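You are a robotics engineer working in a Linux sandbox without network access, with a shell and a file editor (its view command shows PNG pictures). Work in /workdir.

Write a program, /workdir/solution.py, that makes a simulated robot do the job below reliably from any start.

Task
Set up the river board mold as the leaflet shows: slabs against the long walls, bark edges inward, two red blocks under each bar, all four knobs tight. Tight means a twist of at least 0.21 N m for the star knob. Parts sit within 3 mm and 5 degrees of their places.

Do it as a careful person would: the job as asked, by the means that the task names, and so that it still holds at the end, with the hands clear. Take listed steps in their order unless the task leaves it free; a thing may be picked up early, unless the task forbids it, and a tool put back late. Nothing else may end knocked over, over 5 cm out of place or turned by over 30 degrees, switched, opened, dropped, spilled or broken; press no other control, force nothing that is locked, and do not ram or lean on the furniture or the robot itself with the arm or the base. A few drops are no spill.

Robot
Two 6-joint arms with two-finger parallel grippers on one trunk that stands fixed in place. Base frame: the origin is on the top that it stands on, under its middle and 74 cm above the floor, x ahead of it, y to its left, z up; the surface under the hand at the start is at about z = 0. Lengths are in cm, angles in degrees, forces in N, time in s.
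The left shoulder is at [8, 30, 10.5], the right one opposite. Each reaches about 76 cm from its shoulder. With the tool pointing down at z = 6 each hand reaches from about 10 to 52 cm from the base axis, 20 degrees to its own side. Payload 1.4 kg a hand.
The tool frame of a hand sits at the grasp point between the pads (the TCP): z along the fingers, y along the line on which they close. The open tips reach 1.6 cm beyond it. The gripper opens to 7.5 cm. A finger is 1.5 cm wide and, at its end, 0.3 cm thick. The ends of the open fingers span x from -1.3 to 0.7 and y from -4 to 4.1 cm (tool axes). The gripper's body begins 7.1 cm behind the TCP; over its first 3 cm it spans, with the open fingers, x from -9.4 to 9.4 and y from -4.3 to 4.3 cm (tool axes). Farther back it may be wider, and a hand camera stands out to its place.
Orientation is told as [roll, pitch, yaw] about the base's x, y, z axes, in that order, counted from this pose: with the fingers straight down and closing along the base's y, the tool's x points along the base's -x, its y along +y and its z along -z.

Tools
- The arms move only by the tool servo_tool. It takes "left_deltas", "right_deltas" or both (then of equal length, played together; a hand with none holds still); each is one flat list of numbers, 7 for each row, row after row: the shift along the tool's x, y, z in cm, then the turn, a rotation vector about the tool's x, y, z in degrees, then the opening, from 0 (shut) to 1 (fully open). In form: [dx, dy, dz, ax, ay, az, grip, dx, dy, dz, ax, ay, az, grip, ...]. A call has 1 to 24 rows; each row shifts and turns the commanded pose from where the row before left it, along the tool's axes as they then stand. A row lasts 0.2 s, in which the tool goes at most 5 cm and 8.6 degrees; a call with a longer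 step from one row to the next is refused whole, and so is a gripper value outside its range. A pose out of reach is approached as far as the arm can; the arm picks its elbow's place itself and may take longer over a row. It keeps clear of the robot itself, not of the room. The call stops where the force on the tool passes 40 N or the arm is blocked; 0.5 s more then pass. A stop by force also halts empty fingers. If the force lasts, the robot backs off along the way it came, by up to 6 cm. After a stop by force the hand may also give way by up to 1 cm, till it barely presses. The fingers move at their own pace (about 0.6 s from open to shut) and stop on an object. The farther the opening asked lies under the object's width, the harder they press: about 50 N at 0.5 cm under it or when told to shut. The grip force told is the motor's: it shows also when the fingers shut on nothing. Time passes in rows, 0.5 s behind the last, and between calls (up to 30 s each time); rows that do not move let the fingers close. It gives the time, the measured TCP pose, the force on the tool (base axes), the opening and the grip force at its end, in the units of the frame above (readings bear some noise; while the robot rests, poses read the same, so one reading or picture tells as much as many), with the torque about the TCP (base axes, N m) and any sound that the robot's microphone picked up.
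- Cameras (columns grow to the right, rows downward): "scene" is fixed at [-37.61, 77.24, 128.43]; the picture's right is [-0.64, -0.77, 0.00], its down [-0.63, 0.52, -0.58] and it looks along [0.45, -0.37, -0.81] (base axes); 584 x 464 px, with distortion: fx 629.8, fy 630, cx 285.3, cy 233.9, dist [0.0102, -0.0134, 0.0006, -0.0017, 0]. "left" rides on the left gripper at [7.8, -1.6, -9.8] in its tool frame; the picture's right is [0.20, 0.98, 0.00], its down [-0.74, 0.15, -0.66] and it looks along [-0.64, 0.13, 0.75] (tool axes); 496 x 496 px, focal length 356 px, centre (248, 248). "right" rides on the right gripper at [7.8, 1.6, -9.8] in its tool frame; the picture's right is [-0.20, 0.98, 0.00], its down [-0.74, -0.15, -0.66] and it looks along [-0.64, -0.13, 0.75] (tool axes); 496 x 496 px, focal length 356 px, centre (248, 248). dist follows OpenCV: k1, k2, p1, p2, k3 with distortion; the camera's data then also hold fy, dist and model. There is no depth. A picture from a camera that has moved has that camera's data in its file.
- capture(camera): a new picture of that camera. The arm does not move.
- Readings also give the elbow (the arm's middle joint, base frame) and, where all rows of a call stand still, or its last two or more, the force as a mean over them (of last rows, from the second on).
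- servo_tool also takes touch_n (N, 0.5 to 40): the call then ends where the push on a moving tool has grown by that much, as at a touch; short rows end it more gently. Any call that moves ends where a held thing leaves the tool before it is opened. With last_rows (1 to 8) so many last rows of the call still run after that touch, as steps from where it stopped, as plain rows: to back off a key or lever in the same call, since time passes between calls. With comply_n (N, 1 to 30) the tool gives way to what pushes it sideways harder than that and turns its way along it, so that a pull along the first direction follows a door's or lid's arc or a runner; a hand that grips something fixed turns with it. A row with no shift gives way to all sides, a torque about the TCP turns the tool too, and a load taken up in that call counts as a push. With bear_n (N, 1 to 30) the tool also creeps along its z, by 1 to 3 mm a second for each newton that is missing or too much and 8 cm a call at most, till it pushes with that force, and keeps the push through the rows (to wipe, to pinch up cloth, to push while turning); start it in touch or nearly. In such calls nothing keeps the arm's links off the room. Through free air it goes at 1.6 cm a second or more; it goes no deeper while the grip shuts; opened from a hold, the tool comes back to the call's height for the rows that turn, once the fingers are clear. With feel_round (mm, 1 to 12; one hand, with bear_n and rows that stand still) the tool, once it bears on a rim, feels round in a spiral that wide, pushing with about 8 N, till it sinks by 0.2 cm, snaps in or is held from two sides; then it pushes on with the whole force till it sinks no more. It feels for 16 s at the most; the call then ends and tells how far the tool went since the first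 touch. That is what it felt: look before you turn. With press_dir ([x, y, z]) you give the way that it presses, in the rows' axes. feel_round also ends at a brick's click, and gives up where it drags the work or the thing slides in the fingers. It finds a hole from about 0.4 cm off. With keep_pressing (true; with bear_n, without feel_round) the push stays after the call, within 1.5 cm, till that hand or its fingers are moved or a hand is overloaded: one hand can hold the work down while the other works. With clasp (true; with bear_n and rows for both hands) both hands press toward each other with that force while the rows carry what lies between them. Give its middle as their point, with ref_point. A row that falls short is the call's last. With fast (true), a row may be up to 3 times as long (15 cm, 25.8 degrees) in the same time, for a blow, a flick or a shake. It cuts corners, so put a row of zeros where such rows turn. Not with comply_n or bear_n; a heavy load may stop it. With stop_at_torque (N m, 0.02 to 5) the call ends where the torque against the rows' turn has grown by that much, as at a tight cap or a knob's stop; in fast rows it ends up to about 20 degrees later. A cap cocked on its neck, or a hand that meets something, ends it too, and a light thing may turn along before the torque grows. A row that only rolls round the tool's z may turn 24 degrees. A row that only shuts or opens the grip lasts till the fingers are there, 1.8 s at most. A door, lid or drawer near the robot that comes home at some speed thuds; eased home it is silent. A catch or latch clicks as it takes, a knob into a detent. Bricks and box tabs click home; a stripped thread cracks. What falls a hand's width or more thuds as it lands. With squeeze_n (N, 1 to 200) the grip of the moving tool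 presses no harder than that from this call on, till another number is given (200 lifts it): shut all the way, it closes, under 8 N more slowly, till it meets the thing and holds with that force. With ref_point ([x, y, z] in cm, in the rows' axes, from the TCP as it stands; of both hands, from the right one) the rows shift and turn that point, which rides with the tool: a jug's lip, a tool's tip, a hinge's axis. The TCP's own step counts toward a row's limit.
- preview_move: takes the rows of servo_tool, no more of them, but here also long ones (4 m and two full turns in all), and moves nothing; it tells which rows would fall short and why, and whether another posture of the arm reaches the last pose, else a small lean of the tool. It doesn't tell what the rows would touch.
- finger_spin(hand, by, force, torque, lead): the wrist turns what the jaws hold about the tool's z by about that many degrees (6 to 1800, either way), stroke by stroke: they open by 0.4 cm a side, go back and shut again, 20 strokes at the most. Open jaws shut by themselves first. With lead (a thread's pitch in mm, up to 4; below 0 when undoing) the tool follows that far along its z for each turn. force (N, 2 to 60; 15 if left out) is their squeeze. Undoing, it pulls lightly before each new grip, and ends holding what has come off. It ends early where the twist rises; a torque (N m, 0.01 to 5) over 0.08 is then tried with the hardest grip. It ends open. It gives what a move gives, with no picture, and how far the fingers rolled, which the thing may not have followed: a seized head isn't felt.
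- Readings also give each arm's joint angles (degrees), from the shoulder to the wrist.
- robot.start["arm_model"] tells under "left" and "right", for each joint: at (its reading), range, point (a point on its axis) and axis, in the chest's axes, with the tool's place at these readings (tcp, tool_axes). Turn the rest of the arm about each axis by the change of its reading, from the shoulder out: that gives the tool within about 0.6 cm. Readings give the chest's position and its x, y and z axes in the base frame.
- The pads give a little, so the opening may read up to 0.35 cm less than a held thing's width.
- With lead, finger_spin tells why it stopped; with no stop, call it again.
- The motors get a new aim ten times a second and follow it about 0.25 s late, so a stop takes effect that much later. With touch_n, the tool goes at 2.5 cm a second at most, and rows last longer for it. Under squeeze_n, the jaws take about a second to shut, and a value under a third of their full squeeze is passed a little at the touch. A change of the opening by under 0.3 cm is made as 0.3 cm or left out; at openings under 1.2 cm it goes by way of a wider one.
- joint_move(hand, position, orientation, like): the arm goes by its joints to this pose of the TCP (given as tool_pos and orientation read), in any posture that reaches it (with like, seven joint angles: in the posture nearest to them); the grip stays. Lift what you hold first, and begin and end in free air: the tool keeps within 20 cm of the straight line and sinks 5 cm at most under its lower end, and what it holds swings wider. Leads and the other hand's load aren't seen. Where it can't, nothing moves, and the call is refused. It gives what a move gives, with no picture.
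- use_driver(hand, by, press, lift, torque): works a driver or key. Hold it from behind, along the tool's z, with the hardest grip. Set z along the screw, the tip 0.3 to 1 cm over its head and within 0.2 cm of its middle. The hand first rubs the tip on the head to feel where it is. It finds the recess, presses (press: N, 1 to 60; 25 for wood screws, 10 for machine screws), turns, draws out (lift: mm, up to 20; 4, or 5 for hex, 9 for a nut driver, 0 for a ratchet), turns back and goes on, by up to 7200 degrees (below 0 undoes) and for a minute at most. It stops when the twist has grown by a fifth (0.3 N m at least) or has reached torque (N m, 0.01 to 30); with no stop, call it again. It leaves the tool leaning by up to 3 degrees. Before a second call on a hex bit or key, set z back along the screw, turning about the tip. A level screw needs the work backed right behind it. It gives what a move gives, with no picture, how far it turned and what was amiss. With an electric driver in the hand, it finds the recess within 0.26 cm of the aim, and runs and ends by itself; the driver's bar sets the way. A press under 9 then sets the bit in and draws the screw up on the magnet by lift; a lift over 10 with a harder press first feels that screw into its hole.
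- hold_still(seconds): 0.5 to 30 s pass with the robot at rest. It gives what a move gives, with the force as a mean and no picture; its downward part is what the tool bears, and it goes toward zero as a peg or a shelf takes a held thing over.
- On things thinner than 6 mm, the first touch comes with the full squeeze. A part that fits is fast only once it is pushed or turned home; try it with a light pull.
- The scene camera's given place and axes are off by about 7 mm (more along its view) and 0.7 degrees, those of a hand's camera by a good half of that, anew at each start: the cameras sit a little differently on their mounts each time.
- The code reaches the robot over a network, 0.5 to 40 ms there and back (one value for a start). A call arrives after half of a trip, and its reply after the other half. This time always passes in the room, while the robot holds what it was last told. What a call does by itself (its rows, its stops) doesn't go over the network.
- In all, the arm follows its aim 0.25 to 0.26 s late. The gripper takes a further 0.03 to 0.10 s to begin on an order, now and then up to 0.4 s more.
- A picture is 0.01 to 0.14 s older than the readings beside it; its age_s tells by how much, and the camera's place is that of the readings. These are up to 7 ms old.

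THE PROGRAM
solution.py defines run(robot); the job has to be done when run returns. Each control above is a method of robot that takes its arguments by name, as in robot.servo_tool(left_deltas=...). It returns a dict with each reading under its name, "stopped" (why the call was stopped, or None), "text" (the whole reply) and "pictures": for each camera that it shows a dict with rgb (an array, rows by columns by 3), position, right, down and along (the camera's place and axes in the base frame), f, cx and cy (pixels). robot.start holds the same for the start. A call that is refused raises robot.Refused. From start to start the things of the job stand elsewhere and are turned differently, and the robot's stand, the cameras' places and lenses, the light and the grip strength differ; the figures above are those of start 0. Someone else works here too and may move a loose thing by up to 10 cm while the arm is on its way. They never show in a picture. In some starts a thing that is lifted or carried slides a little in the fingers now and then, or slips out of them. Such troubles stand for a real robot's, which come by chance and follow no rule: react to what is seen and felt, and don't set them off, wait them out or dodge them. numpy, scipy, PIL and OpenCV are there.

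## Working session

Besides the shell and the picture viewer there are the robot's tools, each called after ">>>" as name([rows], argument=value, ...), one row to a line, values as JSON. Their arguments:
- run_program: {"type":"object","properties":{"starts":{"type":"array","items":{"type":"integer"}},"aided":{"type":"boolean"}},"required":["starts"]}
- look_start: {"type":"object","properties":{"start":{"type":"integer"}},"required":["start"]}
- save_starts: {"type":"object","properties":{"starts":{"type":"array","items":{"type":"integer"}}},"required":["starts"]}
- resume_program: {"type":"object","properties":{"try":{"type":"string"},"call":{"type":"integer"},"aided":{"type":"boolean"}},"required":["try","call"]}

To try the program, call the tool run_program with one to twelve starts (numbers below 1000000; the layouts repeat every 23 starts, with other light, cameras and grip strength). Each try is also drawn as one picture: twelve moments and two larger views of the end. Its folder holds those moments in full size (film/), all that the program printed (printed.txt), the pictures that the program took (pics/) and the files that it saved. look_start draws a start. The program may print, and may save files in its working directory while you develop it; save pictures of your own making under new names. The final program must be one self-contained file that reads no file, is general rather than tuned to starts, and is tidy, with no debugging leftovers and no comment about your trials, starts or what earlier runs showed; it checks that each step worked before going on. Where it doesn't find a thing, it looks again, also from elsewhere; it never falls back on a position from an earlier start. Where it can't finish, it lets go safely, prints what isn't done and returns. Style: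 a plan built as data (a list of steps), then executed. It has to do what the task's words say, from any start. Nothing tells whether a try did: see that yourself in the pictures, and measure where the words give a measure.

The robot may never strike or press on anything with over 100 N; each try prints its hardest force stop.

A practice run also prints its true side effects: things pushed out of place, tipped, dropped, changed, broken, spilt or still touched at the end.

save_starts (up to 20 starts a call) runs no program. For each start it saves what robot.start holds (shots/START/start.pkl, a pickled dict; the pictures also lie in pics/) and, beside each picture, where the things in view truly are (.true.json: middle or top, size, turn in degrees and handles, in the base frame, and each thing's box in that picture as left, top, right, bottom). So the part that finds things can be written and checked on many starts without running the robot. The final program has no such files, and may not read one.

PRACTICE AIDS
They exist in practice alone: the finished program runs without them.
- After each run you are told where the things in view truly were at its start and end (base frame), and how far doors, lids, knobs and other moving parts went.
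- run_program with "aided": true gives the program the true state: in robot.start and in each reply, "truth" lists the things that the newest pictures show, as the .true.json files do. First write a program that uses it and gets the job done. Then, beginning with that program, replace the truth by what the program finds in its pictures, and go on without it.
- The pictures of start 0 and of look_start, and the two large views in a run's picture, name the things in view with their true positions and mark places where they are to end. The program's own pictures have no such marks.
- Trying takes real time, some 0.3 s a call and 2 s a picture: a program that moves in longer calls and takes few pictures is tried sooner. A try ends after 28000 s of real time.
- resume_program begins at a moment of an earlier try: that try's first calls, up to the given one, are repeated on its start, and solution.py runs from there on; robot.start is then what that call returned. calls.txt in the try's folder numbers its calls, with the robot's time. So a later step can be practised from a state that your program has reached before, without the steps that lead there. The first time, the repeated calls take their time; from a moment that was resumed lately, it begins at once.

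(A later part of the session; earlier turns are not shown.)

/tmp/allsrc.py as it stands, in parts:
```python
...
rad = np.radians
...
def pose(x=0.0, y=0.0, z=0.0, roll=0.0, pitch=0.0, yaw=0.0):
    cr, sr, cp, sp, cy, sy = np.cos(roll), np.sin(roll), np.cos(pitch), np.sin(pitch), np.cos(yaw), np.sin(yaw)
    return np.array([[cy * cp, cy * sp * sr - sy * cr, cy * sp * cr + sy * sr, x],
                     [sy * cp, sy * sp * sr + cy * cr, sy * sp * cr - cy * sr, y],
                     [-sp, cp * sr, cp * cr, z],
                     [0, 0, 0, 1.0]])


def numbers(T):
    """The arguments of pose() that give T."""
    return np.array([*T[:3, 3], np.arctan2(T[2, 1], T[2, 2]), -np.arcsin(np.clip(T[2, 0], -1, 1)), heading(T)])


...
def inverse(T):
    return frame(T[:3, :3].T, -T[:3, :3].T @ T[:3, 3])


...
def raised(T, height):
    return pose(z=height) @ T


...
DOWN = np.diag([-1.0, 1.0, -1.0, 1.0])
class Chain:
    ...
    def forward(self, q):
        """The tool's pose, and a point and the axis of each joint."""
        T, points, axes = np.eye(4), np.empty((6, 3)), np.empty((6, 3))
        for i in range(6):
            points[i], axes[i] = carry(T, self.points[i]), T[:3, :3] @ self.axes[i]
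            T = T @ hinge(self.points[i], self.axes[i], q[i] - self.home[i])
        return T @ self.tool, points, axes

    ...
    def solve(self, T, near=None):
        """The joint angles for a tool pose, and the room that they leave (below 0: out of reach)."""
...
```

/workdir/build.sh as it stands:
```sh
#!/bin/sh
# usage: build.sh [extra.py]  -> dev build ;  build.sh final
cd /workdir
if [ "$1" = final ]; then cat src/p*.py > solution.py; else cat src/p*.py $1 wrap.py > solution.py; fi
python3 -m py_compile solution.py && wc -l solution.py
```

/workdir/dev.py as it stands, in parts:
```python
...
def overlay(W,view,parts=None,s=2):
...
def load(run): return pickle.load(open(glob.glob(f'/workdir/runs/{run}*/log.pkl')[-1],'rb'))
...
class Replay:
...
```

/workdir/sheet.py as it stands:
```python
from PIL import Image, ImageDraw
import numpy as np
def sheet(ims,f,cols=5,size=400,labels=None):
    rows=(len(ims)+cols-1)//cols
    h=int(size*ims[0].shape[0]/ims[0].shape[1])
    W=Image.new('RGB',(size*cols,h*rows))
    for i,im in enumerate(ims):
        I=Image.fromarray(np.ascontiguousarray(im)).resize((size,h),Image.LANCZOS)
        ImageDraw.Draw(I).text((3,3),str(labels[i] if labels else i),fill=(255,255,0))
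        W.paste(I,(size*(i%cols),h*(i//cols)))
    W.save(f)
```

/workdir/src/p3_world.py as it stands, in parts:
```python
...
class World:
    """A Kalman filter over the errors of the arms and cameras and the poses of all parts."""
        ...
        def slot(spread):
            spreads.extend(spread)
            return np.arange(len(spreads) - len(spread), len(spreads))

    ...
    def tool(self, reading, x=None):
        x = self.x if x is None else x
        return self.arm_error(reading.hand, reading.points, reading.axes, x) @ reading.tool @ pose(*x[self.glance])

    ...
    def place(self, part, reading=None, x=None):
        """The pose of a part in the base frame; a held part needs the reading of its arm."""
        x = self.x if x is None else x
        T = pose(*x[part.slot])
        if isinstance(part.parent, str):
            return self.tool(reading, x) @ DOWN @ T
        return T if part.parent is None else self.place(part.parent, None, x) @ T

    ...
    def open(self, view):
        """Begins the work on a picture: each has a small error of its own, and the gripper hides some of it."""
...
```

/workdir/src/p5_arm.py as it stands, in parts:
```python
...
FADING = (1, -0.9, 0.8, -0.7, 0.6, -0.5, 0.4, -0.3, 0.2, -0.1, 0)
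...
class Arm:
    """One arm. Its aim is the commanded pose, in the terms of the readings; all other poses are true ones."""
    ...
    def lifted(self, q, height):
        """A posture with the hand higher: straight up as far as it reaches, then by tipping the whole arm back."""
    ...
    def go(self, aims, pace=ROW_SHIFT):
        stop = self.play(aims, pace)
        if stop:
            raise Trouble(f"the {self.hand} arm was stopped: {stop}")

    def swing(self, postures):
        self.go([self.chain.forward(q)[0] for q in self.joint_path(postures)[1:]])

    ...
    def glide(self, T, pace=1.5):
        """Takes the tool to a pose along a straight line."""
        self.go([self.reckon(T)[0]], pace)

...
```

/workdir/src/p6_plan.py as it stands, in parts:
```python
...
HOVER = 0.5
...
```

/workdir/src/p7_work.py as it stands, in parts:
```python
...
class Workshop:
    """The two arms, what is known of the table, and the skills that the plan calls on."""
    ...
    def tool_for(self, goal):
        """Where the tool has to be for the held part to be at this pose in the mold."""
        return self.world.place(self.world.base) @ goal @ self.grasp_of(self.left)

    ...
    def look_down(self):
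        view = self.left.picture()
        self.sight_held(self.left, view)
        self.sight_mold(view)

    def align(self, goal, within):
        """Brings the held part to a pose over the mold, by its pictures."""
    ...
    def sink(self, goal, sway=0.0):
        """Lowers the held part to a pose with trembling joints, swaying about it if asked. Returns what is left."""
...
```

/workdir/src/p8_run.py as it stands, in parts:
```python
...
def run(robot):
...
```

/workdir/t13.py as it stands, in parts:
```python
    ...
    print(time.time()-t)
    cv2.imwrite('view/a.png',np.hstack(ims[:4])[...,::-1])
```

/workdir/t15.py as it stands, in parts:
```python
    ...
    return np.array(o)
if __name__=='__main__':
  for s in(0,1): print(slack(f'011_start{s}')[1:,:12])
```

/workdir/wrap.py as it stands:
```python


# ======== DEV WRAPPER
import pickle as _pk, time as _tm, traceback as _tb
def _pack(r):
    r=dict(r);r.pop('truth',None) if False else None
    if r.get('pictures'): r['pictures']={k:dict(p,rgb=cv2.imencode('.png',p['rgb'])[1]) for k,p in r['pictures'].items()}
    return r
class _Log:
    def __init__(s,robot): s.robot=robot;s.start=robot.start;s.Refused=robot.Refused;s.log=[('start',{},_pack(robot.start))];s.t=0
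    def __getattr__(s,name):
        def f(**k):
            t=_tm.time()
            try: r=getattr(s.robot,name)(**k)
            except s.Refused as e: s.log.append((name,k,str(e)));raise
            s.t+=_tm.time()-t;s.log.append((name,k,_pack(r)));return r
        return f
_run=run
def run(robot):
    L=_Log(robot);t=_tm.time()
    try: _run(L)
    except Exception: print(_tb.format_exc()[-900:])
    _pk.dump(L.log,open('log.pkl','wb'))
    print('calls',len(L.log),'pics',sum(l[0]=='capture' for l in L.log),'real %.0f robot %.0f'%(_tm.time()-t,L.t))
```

>>> run_program(starts=[0,1])

```text
start 0: the program ran to its end; ended at 191 s after 88 calls; force stops 0; side effects: mold side0 is still touched; picture: runs/012_start0/film.png
truly, at the start (base frame, cm): mold base middle [34.3, 31.3, 3.8], turned -9.0 degrees; long white wall middle [40.1, 49.8, 1.5], turned -1.0 degrees; yellow end wall middle [12.4, 55.2, 1.5], turned -136.0 degrees; clamp bar middle [40.6, 63.4, 0.5], turned -98.0 degrees; long white wall middle [38.4, 56.7, 1.5], turned 0.0 degrees; yellow end wall middle [41.0, 72.5, 1.5], turned -83.0 degrees; clamp bar middle [37.0, -4.3, 0.5], turned 91.0 degrees; dark walnut slab middle [42.8, 12.7, 0.9], turned -178.0 degrees; pale maple slab middle [34.6, 2.2, 0.9], turned -179.0 degrees; red block middle [11.8, 1.2, 0.6], turned -50.0 degrees; red block middle [19.7, -2.1, 0.6], turned 27.0 degrees; red block middle [37.9, -14.1, 0.6], turned -108.0 degrees; red block middle [49.2, -5.6, 0.6], turned -107.0 degrees; star knob middle [24.9, 76.4, 1.0], turned 14.0 degrees; star knob middle [25.9, 71.1, 1.0], turned 168.0 degrees; star knob middle [24.4, -15.7, 1.0], turned -61.0 degrees
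truly, at the end (base frame, cm): mold base middle [34.3, 31.3, 3.8], turned -9.0 degrees; long white wall middle [35.3, 38.1, 8.9], turned -9.0 degrees; yellow end wall middle [12.4, 55.2, 1.5], turned -136.0 degrees; clamp bar middle [40.6, 63.4, 0.5], turned -98.0 degrees; long white wall middle [38.4, 56.7, 1.5], turned 0.0 degrees; yellow end wall middle [41.0, 72.5, 1.5], turned -83.0 degrees; clamp bar middle [37.0, -4.3, 0.5], turned 91.0 degrees; dark walnut slab middle [42.8, 12.7, 0.9], turned -178.0 degrees; pale maple slab middle [34.6, 2.2, 0.9], turned -179.0 degrees; red block middle [11.8, 1.2, 0.6], turned -50.0 degrees; red block middle [19.7, -2.1, 0.6], turned 27.0 degrees; red block middle [37.9, -14.1, 0.6], turned -108.0 degrees; red block middle [49.2, -5.6, 0.6], turned -107.0 degrees; star knob middle [24.9, 76.4, 1.0], turned 14.0 degrees; star knob middle [25.9, 71.1, 1.0], turned 168.0 degrees; star knob middle [24.4, -15.7, 1.0], turned -61.0 degrees
  -0.06 -0.07]
   follow long wall 0.91 0.075
   held [-0.02 -0.04 -2.32 -0.24 -3.05  0.59] 2.57
   follow base 1.0 0.03
  align [-0.86 -0.5   1.29] [0.88 0.83 2.82]
   settle [-0.73  0.01 -1.36] [-0.26  0.48  0.  ]
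   settle [-0.03 -0.29 -0.86] [0.09 0.27 0.17]
   follow long wall 0.87 0.075
   held [-0.06 -0.05 -2.3  -0.31 -3.03  0.63] 2.57
   follow base 1.0 0.03
  align [-0.5  -0.36 -0.6 ] [0.5  0.67 0.98]
  sink 0 [-0.79 -0.7   0.92] [0.79 0.75 1.07] [ 0.   0.5 -1.9]
  sink 0 [ 0.69  0.75 34.48] [ 0.73  0.77 36.88] [ 2.1 -1.4 15.8]
  sink 0.4 [ 0.79  0.71 34.03] [ 0.85  0.8  36.84] [ 2.2 -1.8 16.9]
   follow long wall 0.96 0.3
   held [-0.15  0.02 -2.34 -0.51  3.53  0.14] 2.57
   follow base 1.0 0.03
   settle [ 1.59  0.98 -0.38] [ 0.08  0.13 -0.16]
   settle [ 0.29 -0.32  0.62] [-0.13 -0.22 -0.17]
   follow long wall 0.88 0.075
   held [-0.17  0.03 -2.37 -0.35  4.14  0.17] 2.57
   follow base 1.0 0.03
  align [-0.72 -0.74 -0.25] [0.73 1.07 0.86]
   settle [-0.1  -0.31 -0.15] [0.01 0.01 0.02]
   follow long wall 0.87 0.075
   held [-0.18  0.03 -2.38 -0.21  4.21  0.19] 2.57
   follow base 1.0 0.03
  align [-0.02  0.11 -0.43] [0.02 0.25 0.57]
  sink 0 [0.17 1.18 2.38] [0.17 1.19 2.71] [ 2.4  0.4 -0.6]
  sink 0 [ 0.43  0.93 33.4 ] [ 0.49  0.93 36.33] [-3.5 -0.7 16.9]
  sink 0.4 [ 0.57  0.95 33.07] [ 0.65  1.09 36.4 ] [-2.6 -1.3 15.6]
   follow long wall 0.94 0.075
   held [-0.14  0.03 -2.37 -0.19  2.67  0.17] 2.57
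   follow base 1.0 0.03
   settle [-0.9   0.61  1.12] [ 0.06 -0.43  0.4 ]
   settle [0.8  0.41 0.02] [ 0.05 -0.12 -0.11]
   follow long wall 0.87 0.075
   held [-0.17 -0.03 -2.21 -0.05  1.01  0.56] 2.57
   follow base 1.0 0.03
  align [-0.45 -0.1   0.75] [0.47 0.45 2.65]
  sink 0 [-0.44  0.39  3.74] [0.44 0.73 3.97] [ 0.4  0.4 -0.7]
  sink 0 [ 0.97  0.33 38.4 ] [ 1.04  0.58 41.44] [-0.5 -2.  20.5]
  sink 0.4 [ 0.88  0.91 38.37] [ 0.96  1.29 41.7 ] [ 0.4 -1.5 20.9]
   follow long wall 0.98 0.075
   held [-0.16  0.01 -2.27 -0.44  3.38  0.08] 2.57
   follow base 1.0 0.03
Traceback (most recent call last):
  File "solution.py", line 1355, in run
    try: _run(L)
         ~~~~^^^
  File "solution.py", line 1332, in run
    step.skill(shop, part, seat)
    ~~~~~~~~~~^^^^^^^^^^^^^^^^^^
  File "solution.py", line 1254, in fit
    self.insert(goal)
    ~~~~~~~~~~~^^^^^^
  File "solution.py", line 1218, in insert
    raise Trouble(f"the {arm.held.kind} does not go in")
<run_path>.Trouble: the long wall does not go in

calls 89 pics 30 real 232 robot 216

start 1: the program ran to its end; ended at 230 s after 101 calls; force stops 0; side effects: mold side0 is still touched; picture: runs/012_start1/film.png
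truly, at the start (base frame, cm): mold base middle [31.7, 29.6, 3.8], turned -86.0 degrees; long white wall middle [31.4, 50.7, 1.5], turned -1.0 degrees; yellow end wall middle [32.6, 72.9, 1.5], turned -81.0 degrees; clamp bar middle [35.3, 61.8, 0.5], turned -86.0 degrees; long white wall middle [37.7, 56.3, 1.5], turned 5.0 degrees; yellow end wall middle [39.5, 66.8, 1.5], turned -82.0 degrees; clamp bar middle [37.7, -3.7, 0.5], turned -88.0 degrees; dark walnut slab middle [31.9, 9.4, 0.9], turned -180.0 degrees; pale maple slab middle [35.0, 2.6, 0.9], turned 180.0 degrees; red block middle [20.9, -6.3, 0.6], turned 102.0 degrees; red block middle [28.5, -14.6, 0.6], turned -113.0 degrees; red block middle [49.5, 3.7, 0.6], turned 85.0 degrees; red block middle [43.2, -15.1, 0.6], turned -48.0 degrees; star knob middle [23.0, 72.8, 1.0], turned -83.0 degrees; star knob middle [40.4, 80.3, 1.0], turned 66.0 degrees; star knob middle [11.8, -17.8, 1.0], turned -79.0 degrees
truly, at the end (base frame, cm): mold base middle [31.7, 29.6, 3.8], turned -86.0 degrees; long white wall middle [38.7, 30.2, 9.1], turned -86.0 degrees; yellow end wall middle [32.6, 72.9, 1.5], turned -81.0 degrees; clamp bar middle [35.3, 61.8, 0.5], turned -86.0 degrees; long white wall middle [37.7, 56.3, 1.5], turned 5.0 degrees; yellow end wall middle [39.5, 66.8, 1.5], turned -82.0 degrees; clamp bar middle [37.7, -3.7, 0.5], turned -88.0 degrees; dark walnut slab middle [31.9, 9.4, 0.9], turned -180.0 degrees; pale maple slab middle [35.0, 2.6, 0.9], turned 180.0 degrees; red block middle [20.9, -6.3, 0.6], turned 102.0 degrees; red block middle [28.5, -14.6, 0.6], turned -113.0 degrees; red block middle [49.5, 3.7, 0.6], turned 85.0 degrees; red block middle [43.2, -15.1, 0.6],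 turned -48.0 degrees; star knob middle [23.0, 72.8, 1.0], turned -83.0 degrees; star knob middle [40.4, 80.3, 1.0], turned 66.0 degrees; star knob middle [11.8, -17.8, 1.0], turned -79.0 degrees
 base 1.0 0.03
  align [ 4.01 -1.18  0.44] [4.02 1.35 1.49]
   settle [ 1.62 -1.87  0.12] [-0.26 -0.11 -0.17]
   settle [ 0.32 -0.27  0.02] [-0.36 -0.12  0.03]
   follow long wall 0.77 0.075
   held [-0.03  0.03 -2.61 -1.76 -0.91  0.87] 2.57
   follow base 1.0 0.03
  align [0.82 0.26 0.04] [0.83 0.27 0.67]
   settle [-0.77  0.24 -0.29] [-0.02 -0.04  0.2 ]
   follow long wall 0.77 0.075
   held [-0.03  0.04 -2.61 -1.99 -0.92  0.84] 2.57
   follow base 1.0 0.03
  align [-0.26 -0.64 -0.26] [0.26 0.85 0.3 ]
  sink 0 [-1.05 -0.41  5.13] [1.06 0.47 5.58] [-0.1  0.7  2. ]
  sink 0.45 [-1.    0.62  1.83] [1.01 0.68 2.28] [ 0.9  0.1 -1.4]
  sink 0 [-2.92  1.44 37.09] [ 2.95  2.24 38.88] [-3.1 -2.1 18.5]
  sink 0.4 [-2.32  1.47 33.58] [ 2.35  2.03 35.61] [-3.1 -5.  14.2]
   follow long wall 0.93 0.075
   held [ 0.06  0.01 -2.38 -1.38  0.06  0.23] 2.57
   follow base None 0.4
   settle [-1.28 -1.07 -2.56] [-0.01  0.38 -0.21]
   settle [ 2.32 -1.27  1.14] [-0.06 -0.43  0.08]
   follow long wall 0.98 0.075
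   held [ 0.03  0.   -2.32 -1.05  0.32  0.16] 2.57
   follow base 1.0 0.03
  align [1.24 2.34 1.9 ] [1.24 2.36 2.08]
   settle [-1.86  0.43  0.49] [-0.07  0.24 -0.17]
   settle [1.94 0.13 0.89] [-0.01 -0.56  0.22]
   follow long wall 0.98 0.075
   held [ 0.    0.   -2.31 -0.8   0.44  0.13] 2.57
   follow base 1.0 0.03
  align [-0.08  2.15  1.09] [0.08 2.38 1.14]
   settle [-0.88 -0.12 -0.32] [ 0.04 -0.   -0.1 ]
   follow long wall 1.0 0.075
   held [ 0.03  0.01 -2.29 -0.74  0.48  0.11] 2.57
   follow base 1.0 0.03
  align [ 0.15 -0.75 -0.36] [0.15 0.91 0.51]
  sink 0 [-0.48  2.65 10.46] [ 0.48  2.84 10.55] [ 1.  -0.6  5.3]
  sink 0.45 [-0.19  2.79 10.57] [ 0.19  2.85 10.65] [-0.3  0.2  2.8]
  sink 0.75 [-1.05  0.96  1.25] [1.05 1.16 1.4 ] [ 1.3  0.8 -1.1]
  sink 0 [-0.84  1.42 35.63] [ 0.84  1.95 36.07] [-3.  -0.1 17.5]
  sink 0.4 [-1.82  1.29 35.93] [ 1.82  2.18 36.25] [-2.3 -0.5 17.6]
   follow long wall 0.8 0.075
   held [-0.02 -0.04 -2.2  -0.36 -1.76  0.4 ] 2.57
   follow base 1.0 0.03
Traceback (most recent call last):
  File "solution.py", line 1355, in run
    try: _run(L)
         ~~~~^^^
  File "solution.py", line 1332, in run
    step.skill(shop, part, seat)
    ~~~~~~~~~~^^^^^^^^^^^^^^^^^^
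  File "solution.py", line 1254, in fit
    self.insert(goal)
    ~~~~~~~~~~~^^^^^^
  File "solution.py", line 1218, in insert
    raise Trouble(f"the {arm.held.kind} does not go in")
<run_path>.Trouble: the long wall does not go in

calls 102 pics 33 real 289 robot 272
```

```bash
cd /workdir && head -22 runs/012_start0/printed.txt; cat > rp.py <<'E'
from dev import *
import io,contextlib
def replay(name,quiet=True):
    """re-runs the current sources against a log; returns overlays made after each picture"""
    R=Replay(name);ims=[];S={}
    orig=Arm.picture
    def flush():
        if 'v' in S:
            v=S.pop('v');W=S['w'];ims.append((R.i,overlay(W,v)))
    def pic(self):
        v=orig(self);S['v']=v;S['w']=self.world;return v
    op=Arm.play
    def play(self,*a,**k): flush();return op(self,*a,**k)
    Arm.picture=pic;Arm.play=play
    ol=Workshop.let_go
    try:
        with contextlib.redirect_stdout(io.StringIO() if quiet else sys.stdout): run(R)
    except (EndOfLog,Trouble) as e: print('end',e)
    flush();Arm.picture=orig;Arm.play=op
    return ims
if __name__=='__main__':
    ims=replay(sys.argv[1]);print(len(ims),[i for i,_ in ims])
    pickle.dump(ims,open('/tmp/ims.pkl','wb'))
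    k=[int(a) for a in sys.argv[2:]];sheet([ims[i][1] for i in k],'view/a.png',cols=3,size=620)
E
python3 rp.py 012_start0 15 16 17 19 20 21
```

```text
survey 17 [-0.37  0.31  0.12  0.3  -1.46  7.96]
   follow long wall 0.94 0.5
 pick long wall left [40.24 49.35 -0.03] moved 0.10 0.2
   settle [0.19 1.09 0.87] [ 0.18 -0.02  0.09]
   follow long wall 0.98 0.075
   held [-0.02  0.02 -2.47 -0.31 -0.25  0.13] 2.57
   follow long wall 0.97 0.075
   held [-0.07  0.03 -2.47 -0.48 -0.22  0.14] 2.57
   follow base 1.0 0.03
   settle [ 0.69 -0.53 -4.06] [-0.13  0.42 -0.13]
   settle [-0.21  0.07 -2.36] [-0.38  0.29 -0.12]
   follow long wall 0.94 0.075
   held [-0.05  0.01 -2.5  -0.36 -0.11  0.16] 2.57
   follow base 1.0 0.03
  align [ 0.11 -0.87 -2.28] [0.12 1.08 2.67]
   settle [-0.17 -0.53 -0.94] [-0.14  0.21 -0.08]
   follow long wall 0.97 0.075
   held [-0.05  0.03 -2.47 -0.62 -0.12  0.16] 2.57
   follow base 1.0 0.03
  align [-0.33 -0.62 -0.73] [0.33 0.76 0.99]
   settle [1.56 0.58 0.59] [ 0.07 -0.28  0.17]
   settle [0.76 0.38 0.69] [ 0.1  -0.18 -0.13]
end 68 capture
24 [4, 6, 8, 10, 12, 15, 17, 19, 21, 25, 27, 29, 31, 33, 36, 39, 44, 46, 49, 51, 54, 58, 62, 65]
```

View /workdir/view/a.png

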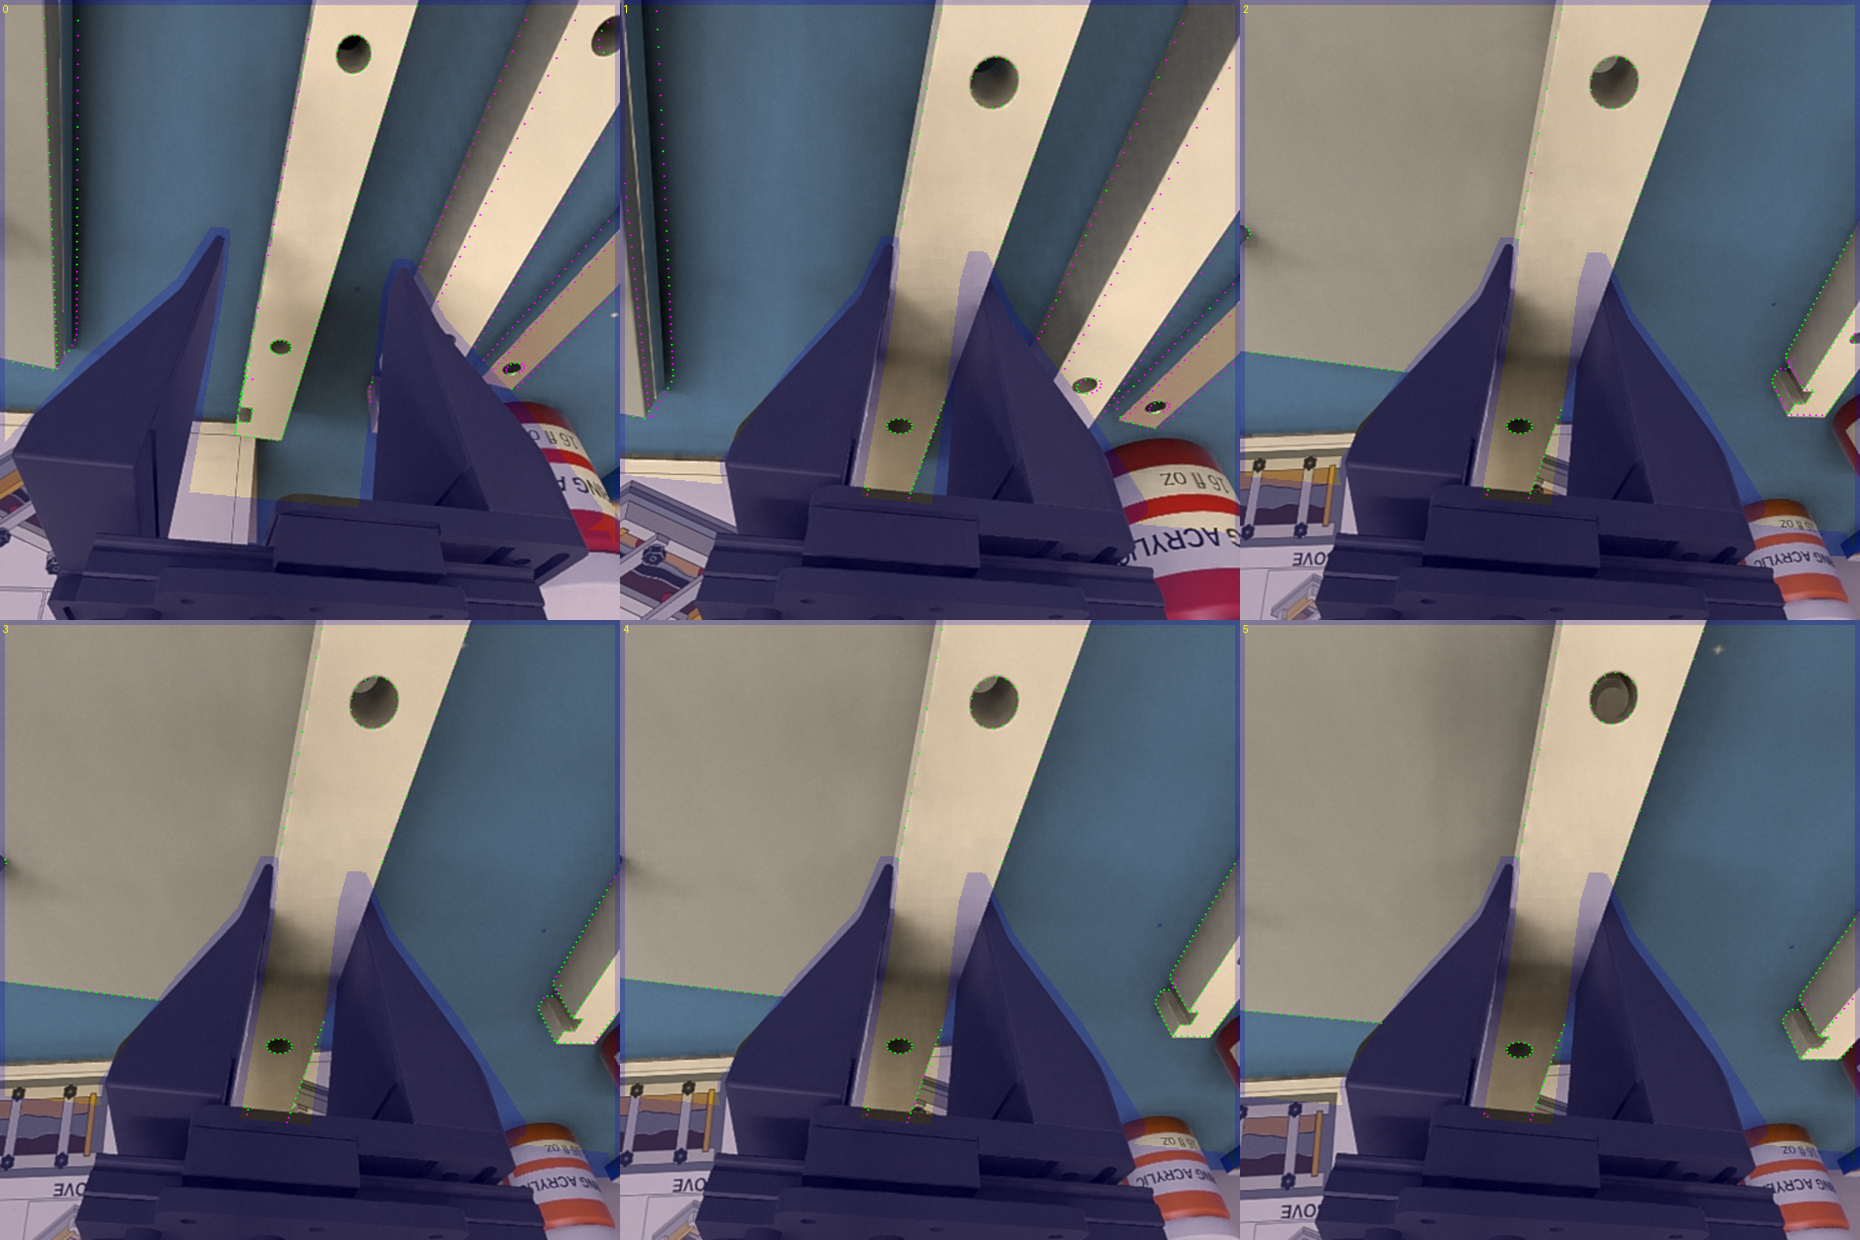

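```bash
cd /workdir && sed -n 22,48p runs/012_start0/printed.txt
```

```text
   settle [0.76 0.38 0.69] [ 0.1  -0.18 -0.13]
   follow long wall 0.95 0.075
   held [-0.06  0.03 -2.48 -0.65 -0.16  0.11] 2.57
   follow base 1.0 0.03
  align [0.85 0.7  0.67] [0.85 0.86 0.93]
  sink 0 [-0.11  0.39  2.09] [0.11 0.72 2.34] [-2.3  1.  -1.8]
  sink 0 [ 0.3   1.11 33.84] [ 0.35  1.31 36.48] [ 1.8 -1.3 18.9]
  sink 0.4 [ 0.29  1.54 33.42] [ 0.37  1.87 36.71] [-2.8 -1.6 14.8]
   follow long wall 0.94 0.075
   held [-0.    0.   -2.47 -0.41 -1.75  0.21] 2.57
   follow base 1.0 0.03
   settle [-0.87  0.62  1.66] [ 0.25 -0.27  0.21]
   settle [-0.37  0.12  0.26] [-0.1  -0.06 -0.07]
   follow long wall 0.91 0.075
   held [-0.02 -0.04 -2.32 -0.24 -3.05  0.59] 2.57
   follow base 1.0 0.03
  align [-0.86 -0.5   1.29] [0.88 0.83 2.82]
   settle [-0.73  0.01 -1.36] [-0.26  0.48  0.  ]
   settle [-0.03 -0.29 -0.86] [0.09 0.27 0.17]
   follow long wall 0.87 0.075
   held [-0.06 -0.05 -2.3  -0.31 -3.03  0.63] 2.57
   follow base 1.0 0.03
  align [-0.5  -0.36 -0.6 ] [0.5  0.67 0.98]
  sink 0 [-0.79 -0.7   0.92] [0.79 0.75 1.07] [ 0.   0.5 -1.9]
  sink 0 [ 0.69  0.75 34.48] [ 0.73  0.77 36.88] [ 2.1 -1.4 15.8]
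  sink 0.4 [ 0.79  0.71 34.03] [ 0.85  0.8  36.84] [ 2.2 -1.8 16.9]
   follow long wall 0.96 0.3
```

```bash
cd /workdir && cat > t19.py <<'E'
from rp import *
old=Workshop.look_down
def ld(s):
    old(s);W=s.world;B=inverse(W.place(W.base));n=numbers(B@W.place(s.left.held,s.left.reading));t=numbers(B@s.left.tool()@DOWN)
    sys.stderr.write('%d wall %s %s tool %s  F %s\n'%(s.robot.i,n[:3],np.degrees(n[3:]),np.degrees(t[3:]),s.left.reading.force))
Workshop.look_down=ld
replay('012_start0');replay('012_start1')
L=load('012_start0')
for i in (56,57): print(L[i][2]['text'][:700])
E
python3 t19.py
```

```text
end 68 capture
end 52 servo_tool
time_s: 115.1
left_tool_pos: [35.56, 38.4, 7.73]
left_orientation: [3.8, -0.9, -16.9]
left_ft_force: [1.8, -1.3, 18.9]
left_ft_torque: [-0.26, -0.2, -0.04]
left_grip_width: 2.57
left_grasp_force: 50.1
left_joint angles: [-10.5, 14.5, 0.0, 99.1, 63.9, 92.9, -27.4]
left_elbow: [14.41, 31.59, 36.11]
right_tool_pos: [19.39, -49.49, 27.36]
right_orientation: [-20.2, 25.6, 64.5]
right_ft_force: [-0.4, 0.6, 0.1]
right_ft_torque: [-0.02, -0.04, 0.01]
right_grip_width: 7.5
right_grasp_force: 0.1
right_joint angles: [-29.9, -27.6, 0.0, 101.9, 81.7, 112.2, -103.8]
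right_elbow: [-2.89, -24.9, 33.9]
left joints allow a turn about the tool's z of: [90.0, -150.0]
chest position: [-0.01, 0.01, 10.48]
chest 
time_s: 120.4
left_tool_pos: [35.54, 38.44, 7.69]
left_orientation: [4.0, -1.4, -16.8]
left_ft_force: [-2.8, -1.6, 14.8]
left_ft_torque: [-0.2, -0.19, -0.03]
left_grip_width: 2.57
left_grasp_force: 49.9
left_joint angles: [-10.6, 14.0, 0.0, 99.7, 63.3, 92.9, -27.4]
left_elbow: [14.2, 31.48, 36.1]
right_tool_pos: [19.38, -49.49, 27.35]
right_orientation: [-20.2, 25.6, 64.5]
right_ft_force: [1.1, 0.3, 0.2]
right_ft_torque: [0.01, -0.03, -0.03]
right_grip_width: 7.5
right_grasp_force: 0.1
right_joint angles: [-29.9, -27.6, 0.0, 101.9, 81.7, 112.2, -103.8]
right_elbow: [-2.89, -24.9, 33.9]
left joints allow a turn about the tool's z of: [90.0, -150.0]
chest position: [-0.01, 0.01, 10.48]
chest a46 wall [ 0.03 -7.25  8.85] [ -0.5    0.48 179.79] tool [ -0.02   0.71 179.65]  F [ 2.5  0.6 -0.9]
49 wall [-0.01 -6.9   7.86] [ -0.25   0.27 179.83] tool [  0.1    0.38 179.69]  F [-0.5 -0.3 -3.3]
51 wall [ 0.03 -6.93  8.02] [ -0.33   0.16 179.89] tool [  0.29   0.29 179.75]  F [-0.3 -0.6 -2.6]
54 wall [-0.08 -7.06  8.16] [  0.18  -0.27 179.87] tool [  0.83  -0.1  179.78]  F [ 0.2  0.4 -2. ]
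58 wall [-0.14 -7.12  5.35] [   1.6    -4.47 -179.71] tool [   2.02   -2.71 -179.85]  F [-2.8 -1.6 14.8]
62 wall [ 0.09 -6.94  8.22] [   0.19   -1.3  -179.73] tool [  0.42   1.75 179.72]  F [-1.3 -0.9 -2.7]
65 wall [ 0.05 -6.95  8.03] [   0.03    0.26 -179.73] tool [  0.31   3.29 179.67]  F [ 0.  -0.5 -1.3]
47 wall [-0.08 -6.98  8.87] [  -1.42    0.05 -179.08] tool [  -1.24   -0.2  -179.13]  F [ 2.4 -0.5 -0.7]
50 wall [-0.1  -6.93  8.15] [ -0.04  -0.33 179.89] tool [  0.19  -0.56 179.8 ]  F [ 1.   0.7 -1.6]
```

```bash
cd /workdir && cat > x1.py <<'E'
def _ins(self,goal):
    arm=self.left;entry=5.2;W=self.world
    self.align(raised(goal, entry + HOVER), within=0.07)
    any(self.sink(raised(goal, entry - 0.8), sway) < 0.4 for sway in (0, 0.45, 0.75))
    out=[]
    for k,h in enumerate(np.arange(entry-1.1,-.6,-.4)):
        arm.glide(self.tool_for(raised(goal,h)),pace=.2)
        if k%2==0 or k<6: self.look_down()
        n=numbers(inverse(W.place(W.base)@goal)@W.place(arm.held,arm.reading))
        out.append('%.1f %s %s hp %.1f F %s'%(h,n[:3],np.degrees(n[3:]),np.degrees(W.x[arm.held.slot[4]]),arm.reading.force))
    print('\n'.join(out));raise SystemExit
Workshop.insert=_ins
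E
sed -i 's/except Exception: print(_tb.format_exc()\[-900:\])/except SystemExit: pass\n    except Exception: print(_tb.format_exc()[-500:])/' wrap.py
cat >> wrap.py <<'E'
    print('\n'.join(_SUM[-25:]))
_SUM=[];_lines=[];_print=print
def print(*a,**k):
    """everything goes to full.txt; only the last lines reach the tool's reply"""
    t=' '.join(map(str,a));open('full.txt','a').write(t+'\n')
    if not t.startswith(' '): _print(t)
E
./build.sh x1.py
```

```text
1377 solution.py
```

>>> run_program(starts=[0,1])

```text
start 0: the program ran to its end; ended at 122 s after 74 calls; force stops 0; side effects: mold side0 is still touched; picture: runs/013_start0/film.png
truly, at the start (base frame, cm): mold base middle [34.3, 31.3, 3.8], turned -9.0 degrees; long white wall middle [40.1, 49.8, 1.5], turned -1.0 degrees; yellow end wall middle [12.4, 55.2, 1.5], turned -136.0 degrees; clamp bar middle [40.6, 63.4, 0.5], turned -98.0 degrees; long white wall middle [38.4, 56.7, 1.5], turned 0.0 degrees; yellow end wall middle [41.0, 72.5, 1.5], turned -83.0 degrees; clamp bar middle [37.0, -4.3, 0.5], turned 91.0 degrees; dark walnut slab middle [42.8, 12.7, 0.9], turned -178.0 degrees; pale maple slab middle [34.6, 2.2, 0.9], turned -179.0 degrees; red block middle [11.8, 1.2, 0.6], turned -50.0 degrees; red block middle [19.7, -2.1, 0.6], turned 27.0 degrees; red block middle [37.9, -14.1, 0.6], turned -108.0 degrees; red block middle [49.2, -5.6, 0.6], turned -107.0 degrees; star knob middle [24.9, 76.4, 1.0], turned 14.0 degrees; star knob middle [25.9, 71.1, 1.0], turned 168.0 degrees; star knob middle [24.4, -15.7, 1.0], turned -61.0 degrees
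truly, at the end (base frame, cm): mold base middle [34.3, 31.3, 3.8], turned -9.0 degrees; long white wall middle [35.5, 38.2, 4.2], turned -9.0 degrees; yellow end wall middle [12.4, 55.2, 1.5], turned -136.0 degrees; clamp bar middle [40.6, 63.4, 0.5], turned -98.0 degrees; long white wall middle [38.4, 56.7, 1.5], turned 0.0 degrees; yellow end wall middle [41.0, 72.5, 1.5], turned -83.0 degrees; clamp bar middle [37.0, -4.3, 0.5], turned 91.0 degrees; dark walnut slab middle [42.8, 12.7, 0.9], turned -178.0 degrees; pale maple slab middle [34.6, 2.2, 0.9], turned -179.0 degrees; red block middle [11.8, 1.2, 0.6], turned -50.0 degrees; red block middle [19.7, -2.1, 0.6], turned 27.0 degrees; red block middle [37.9, -14.1, 0.6], turned -108.0 degrees; red block middle [49.2, -5.6, 0.6], turned -107.0 degrees; star knob middle [24.9, 76.4, 1.0], turned 14.0 degrees; star knob middle [25.9, 71.1, 1.0], turned 168.0 degrees; star knob middle [24.4, -15.7, 1.0], turned -61.0 degrees
survey 17 [-0.35  0.33  0.18  0.23 -1.43  7.98]
4.1 [0.1  0.07 4.62] [ 0.55 -0.33 -0.13] hp -0.0 F [ 0.1  1.  -1. ]
3.7 [0.09 0.07 4.28] [ 0.03 -0.37 -0.21] hp 0.1 F [ 0.  -0.6 -0.9]
3.3 [0.09 0.01 3.75] [ 0.34 -0.48 -0.21] hp 0.1 F [ 1.   0.8 -2. ]
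2.9 [0.09 0.05 3.56] [ 0.35 -0.54 -0.17] hp 0.1 F [ 0.4 -0.3  1. ]
2.5 [0.11 0.05 3.53] [ 0.37 -0.56 -0.17] hp 0.0 F [ 3.1 -1.   4.5]
2.1 [-0.01  0.01  3.07] [ 0.35 -0.2  -0.17] hp 0.4 F [ 0.8  0.1 -1.6]
1.7 [0.09 0.08 2.49] [ 0.47 -0.53 -0.12] hp 0.4 F [ 0.1  0.1 -0.6]
1.3 [0.1  0.05 2.06] [ 0.45 -0.63 -0.12] hp 0.4 F [ 1.   0.1 -1.1]
0.9 [0.1  0.04 1.84] [ 1.01 -0.58 -0.24] hp 0.4 F [ 0.2 -0.6 -0.6]
0.5 [0.08 0.06 1.4 ] [ 0.75 -0.34 -0.14] hp 0.4 F [-0.6 -0.2 -1.2]
0.1 [0.12 0.06 0.93] [ 0.35 -0.68 -0.08] hp 0.4 F [ 1.5 -0.7 -1.3]
-0.3 [0.1  0.1  0.46] [ 0.33 -0.77  0.02] hp 0.4 F [ 0.4 -1.4  0.2]
calls 75 pics 29 real 159 robot 145

start 1: the program ran to its end; ended at 124 s after 76 calls; force stops 0; side effects: mold side0 is still touched; picture: runs/013_start1/film.png
truly, at the start (base frame, cm): mold base middle [31.7, 29.6, 3.8], turned -86.0 degrees; long white wall middle [31.4, 50.7, 1.5], turned -1.0 degrees; yellow end wall middle [32.6, 72.9, 1.5], turned -81.0 degrees; clamp bar middle [35.3, 61.8, 0.5], turned -86.0 degrees; long white wall middle [37.7, 56.3, 1.5], turned 5.0 degrees; yellow end wall middle [39.5, 66.8, 1.5], turned -82.0 degrees; clamp bar middle [37.7, -3.7, 0.5], turned -88.0 degrees; dark walnut slab middle [31.9, 9.4, 0.9], turned -180.0 degrees; pale maple slab middle [35.0, 2.6, 0.9], turned 180.0 degrees; red block middle [20.9, -6.3, 0.6], turned 102.0 degrees; red block middle [28.5, -14.6, 0.6], turned -113.0 degrees; red block middle [49.5, 3.7, 0.6], turned 85.0 degrees; red block middle [43.2, -15.1, 0.6], turned -48.0 degrees; star knob middle [23.0, 72.8, 1.0], turned -83.0 degrees; star knob middle [40.4, 80.3, 1.0], turned 66.0 degrees; star knob middle [11.8, -17.8, 1.0], turned -79.0 degrees
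truly, at the end (base frame, cm): mold base middle [31.7, 29.6, 3.8], turned -86.0 degrees; long white wall middle [38.7, 30.1, 3.7], turned -86.0 degrees; yellow end wall middle [32.6, 72.9, 1.5], turned -81.0 degrees; clamp bar middle [35.3, 61.8, 0.5], turned -86.0 degrees; long white wall middle [37.7, 56.3, 1.5], turned 5.0 degrees; yellow end wall middle [39.5, 66.8, 1.5], turned -82.0 degrees; clamp bar middle [37.7, -3.7, 0.5], turned -88.0 degrees; dark walnut slab middle [31.9, 9.4, 0.9], turned -180.0 degrees; pale maple slab middle [35.0, 2.6, 0.9], turned 180.0 degrees; red block middle [20.9, -6.3, 0.6], turned 102.0 degrees; red block middle [28.5, -14.6, 0.6], turned -113.0 degrees; red block middle [49.5, 3.7, 0.6], turned 85.0 degrees; red block middle [43.2, -15.1, 0.6], turned -48.0 degrees; star knob middle [23.0, 72.8, 1.0], turned -83.0 degrees; star knob middle [40.4, 80.3, 1.0], turned 66.0 degrees; star knob middle [11.8, -17.8, 1.0], turned -79.0 degrees
survey 17 [-0.6  -0.01  0.06  0.05 -1.22 -0.52]
4.1 [0.06 0.08 4.54] [ 0.45 -0.22 -0.13] hp -0.5 F [ 0.6  0.4 -0.4]
3.7 [0.04 0.09 4.21] [ 0.59 -0.23 -0.09] hp -0.5 F [-0.4 -0.5 -0.7]
3.3 [0.04 0.11 3.96] [ 0.68 -0.23 -0.13] hp -0.5 F [ 0.2  0.8 -0.9]
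2.9 [0.02 0.16 3.59] [ 0.87 -0.25 -0.05] hp -0.4 F [ 0.2 -1.   0. ]
2.5 [0.07 0.16 3.56] [ 1.11 -0.3  -0.1 ] hp -0.5 F [-0.2  0.3  5.2]
2.1 [0.08 0.18 3.56] [ 1.03 -0.29 -0.14] hp -0.5 F [-0.4 -0.4  7. ]
1.7 [0.03 0.18 3.57] [ 1.18 -0.35 -0.08] hp -0.5 F [ 1.4 -2.1  9. ]
1.3 [0.01 0.19 3.55] [ 1.78 -0.34 -0.1 ] hp -0.5 F [ 0.2 -1.2 10.9]
0.9 [0.06 0.19 3.53] [ 1.94 -0.39 -0.11] hp -0.5 F [-0.1 -1.3 12.6]
0.5 [0.01 0.21 3.53] [ 2.24 -0.39 -0.02] hp -0.5 F [-1.4 -0.9 14.9]
0.1 [0.07 0.2  3.5 ] [ 2.79 -0.4  -0.09] hp -0.5 F [-2.4 -1.  17.4]
-0.3 [0.03 0.06 0.05] [ 0.28  0.07 -0.  ] hp -0.5 F [1.4 0.2 1.6]
calls 77 pics 30 real 159 robot 143
```

```bash
cd /workdir && cat > x2.py <<'E'
def run(robot):
    np.set_printoptions(precision=2,suppress=True,linewidth=200)
    W=World(['base']);a=Arm(robot,'left',W);K=a.chain
    a.swing([a.lifted(a.reading.q,3)])
    rng=np.random.default_rng(0)
    I=rad([.6,.9,.9,1.2,1.2,1.5]);C=rad([.6,.9,-.9,1.1,1.1,1.4])
    slow=np.repeat([1,-.75,.55,-.4,.25,0],2)
    tri=np.array([1,0,-.8,0,.62,0,-.47,0,.33,0,-.2,0])
    modes={'I':(I,FADING),'C':(C,FADING),'C1.7':(1.7*C,FADING),'Cslow':(C,slow),'C1.5slow':(1.5*C,slow),'C1.5tri':(1.5*C,tri),'Islow':(I,slow),'Clong':(1.2*C,np.repeat([1,-.85,.72,-.6,.5,-.41,.33,-.26,.2,-.14,0],2))}
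    for name,(amp,seq) in modes.items():
        E=[]
        for k in range(7):
            T=pose(*(np.array([28,22,12.5])+rng.uniform(-1,1,3)),*rad(rng.uniform(-1,1,3)))@pose(yaw=.6)@DOWN
            q=K.solve(T)[0];b=inverse(K.forward(q)[0])
            a.go([T]+[T@b@K.forward(q+s*amp)[0] for s in seq])
            m=a.reading.tool;E.append(np.r_[10*(m-T)[:3,3],np.degrees(K.solve(m,q)[0]-q)])
        E=np.array(E);print('%-9s'%name,E.mean(0)[:3],E.std(0))
E
./build.sh x2.py
```

```text
1382 solution.py
```

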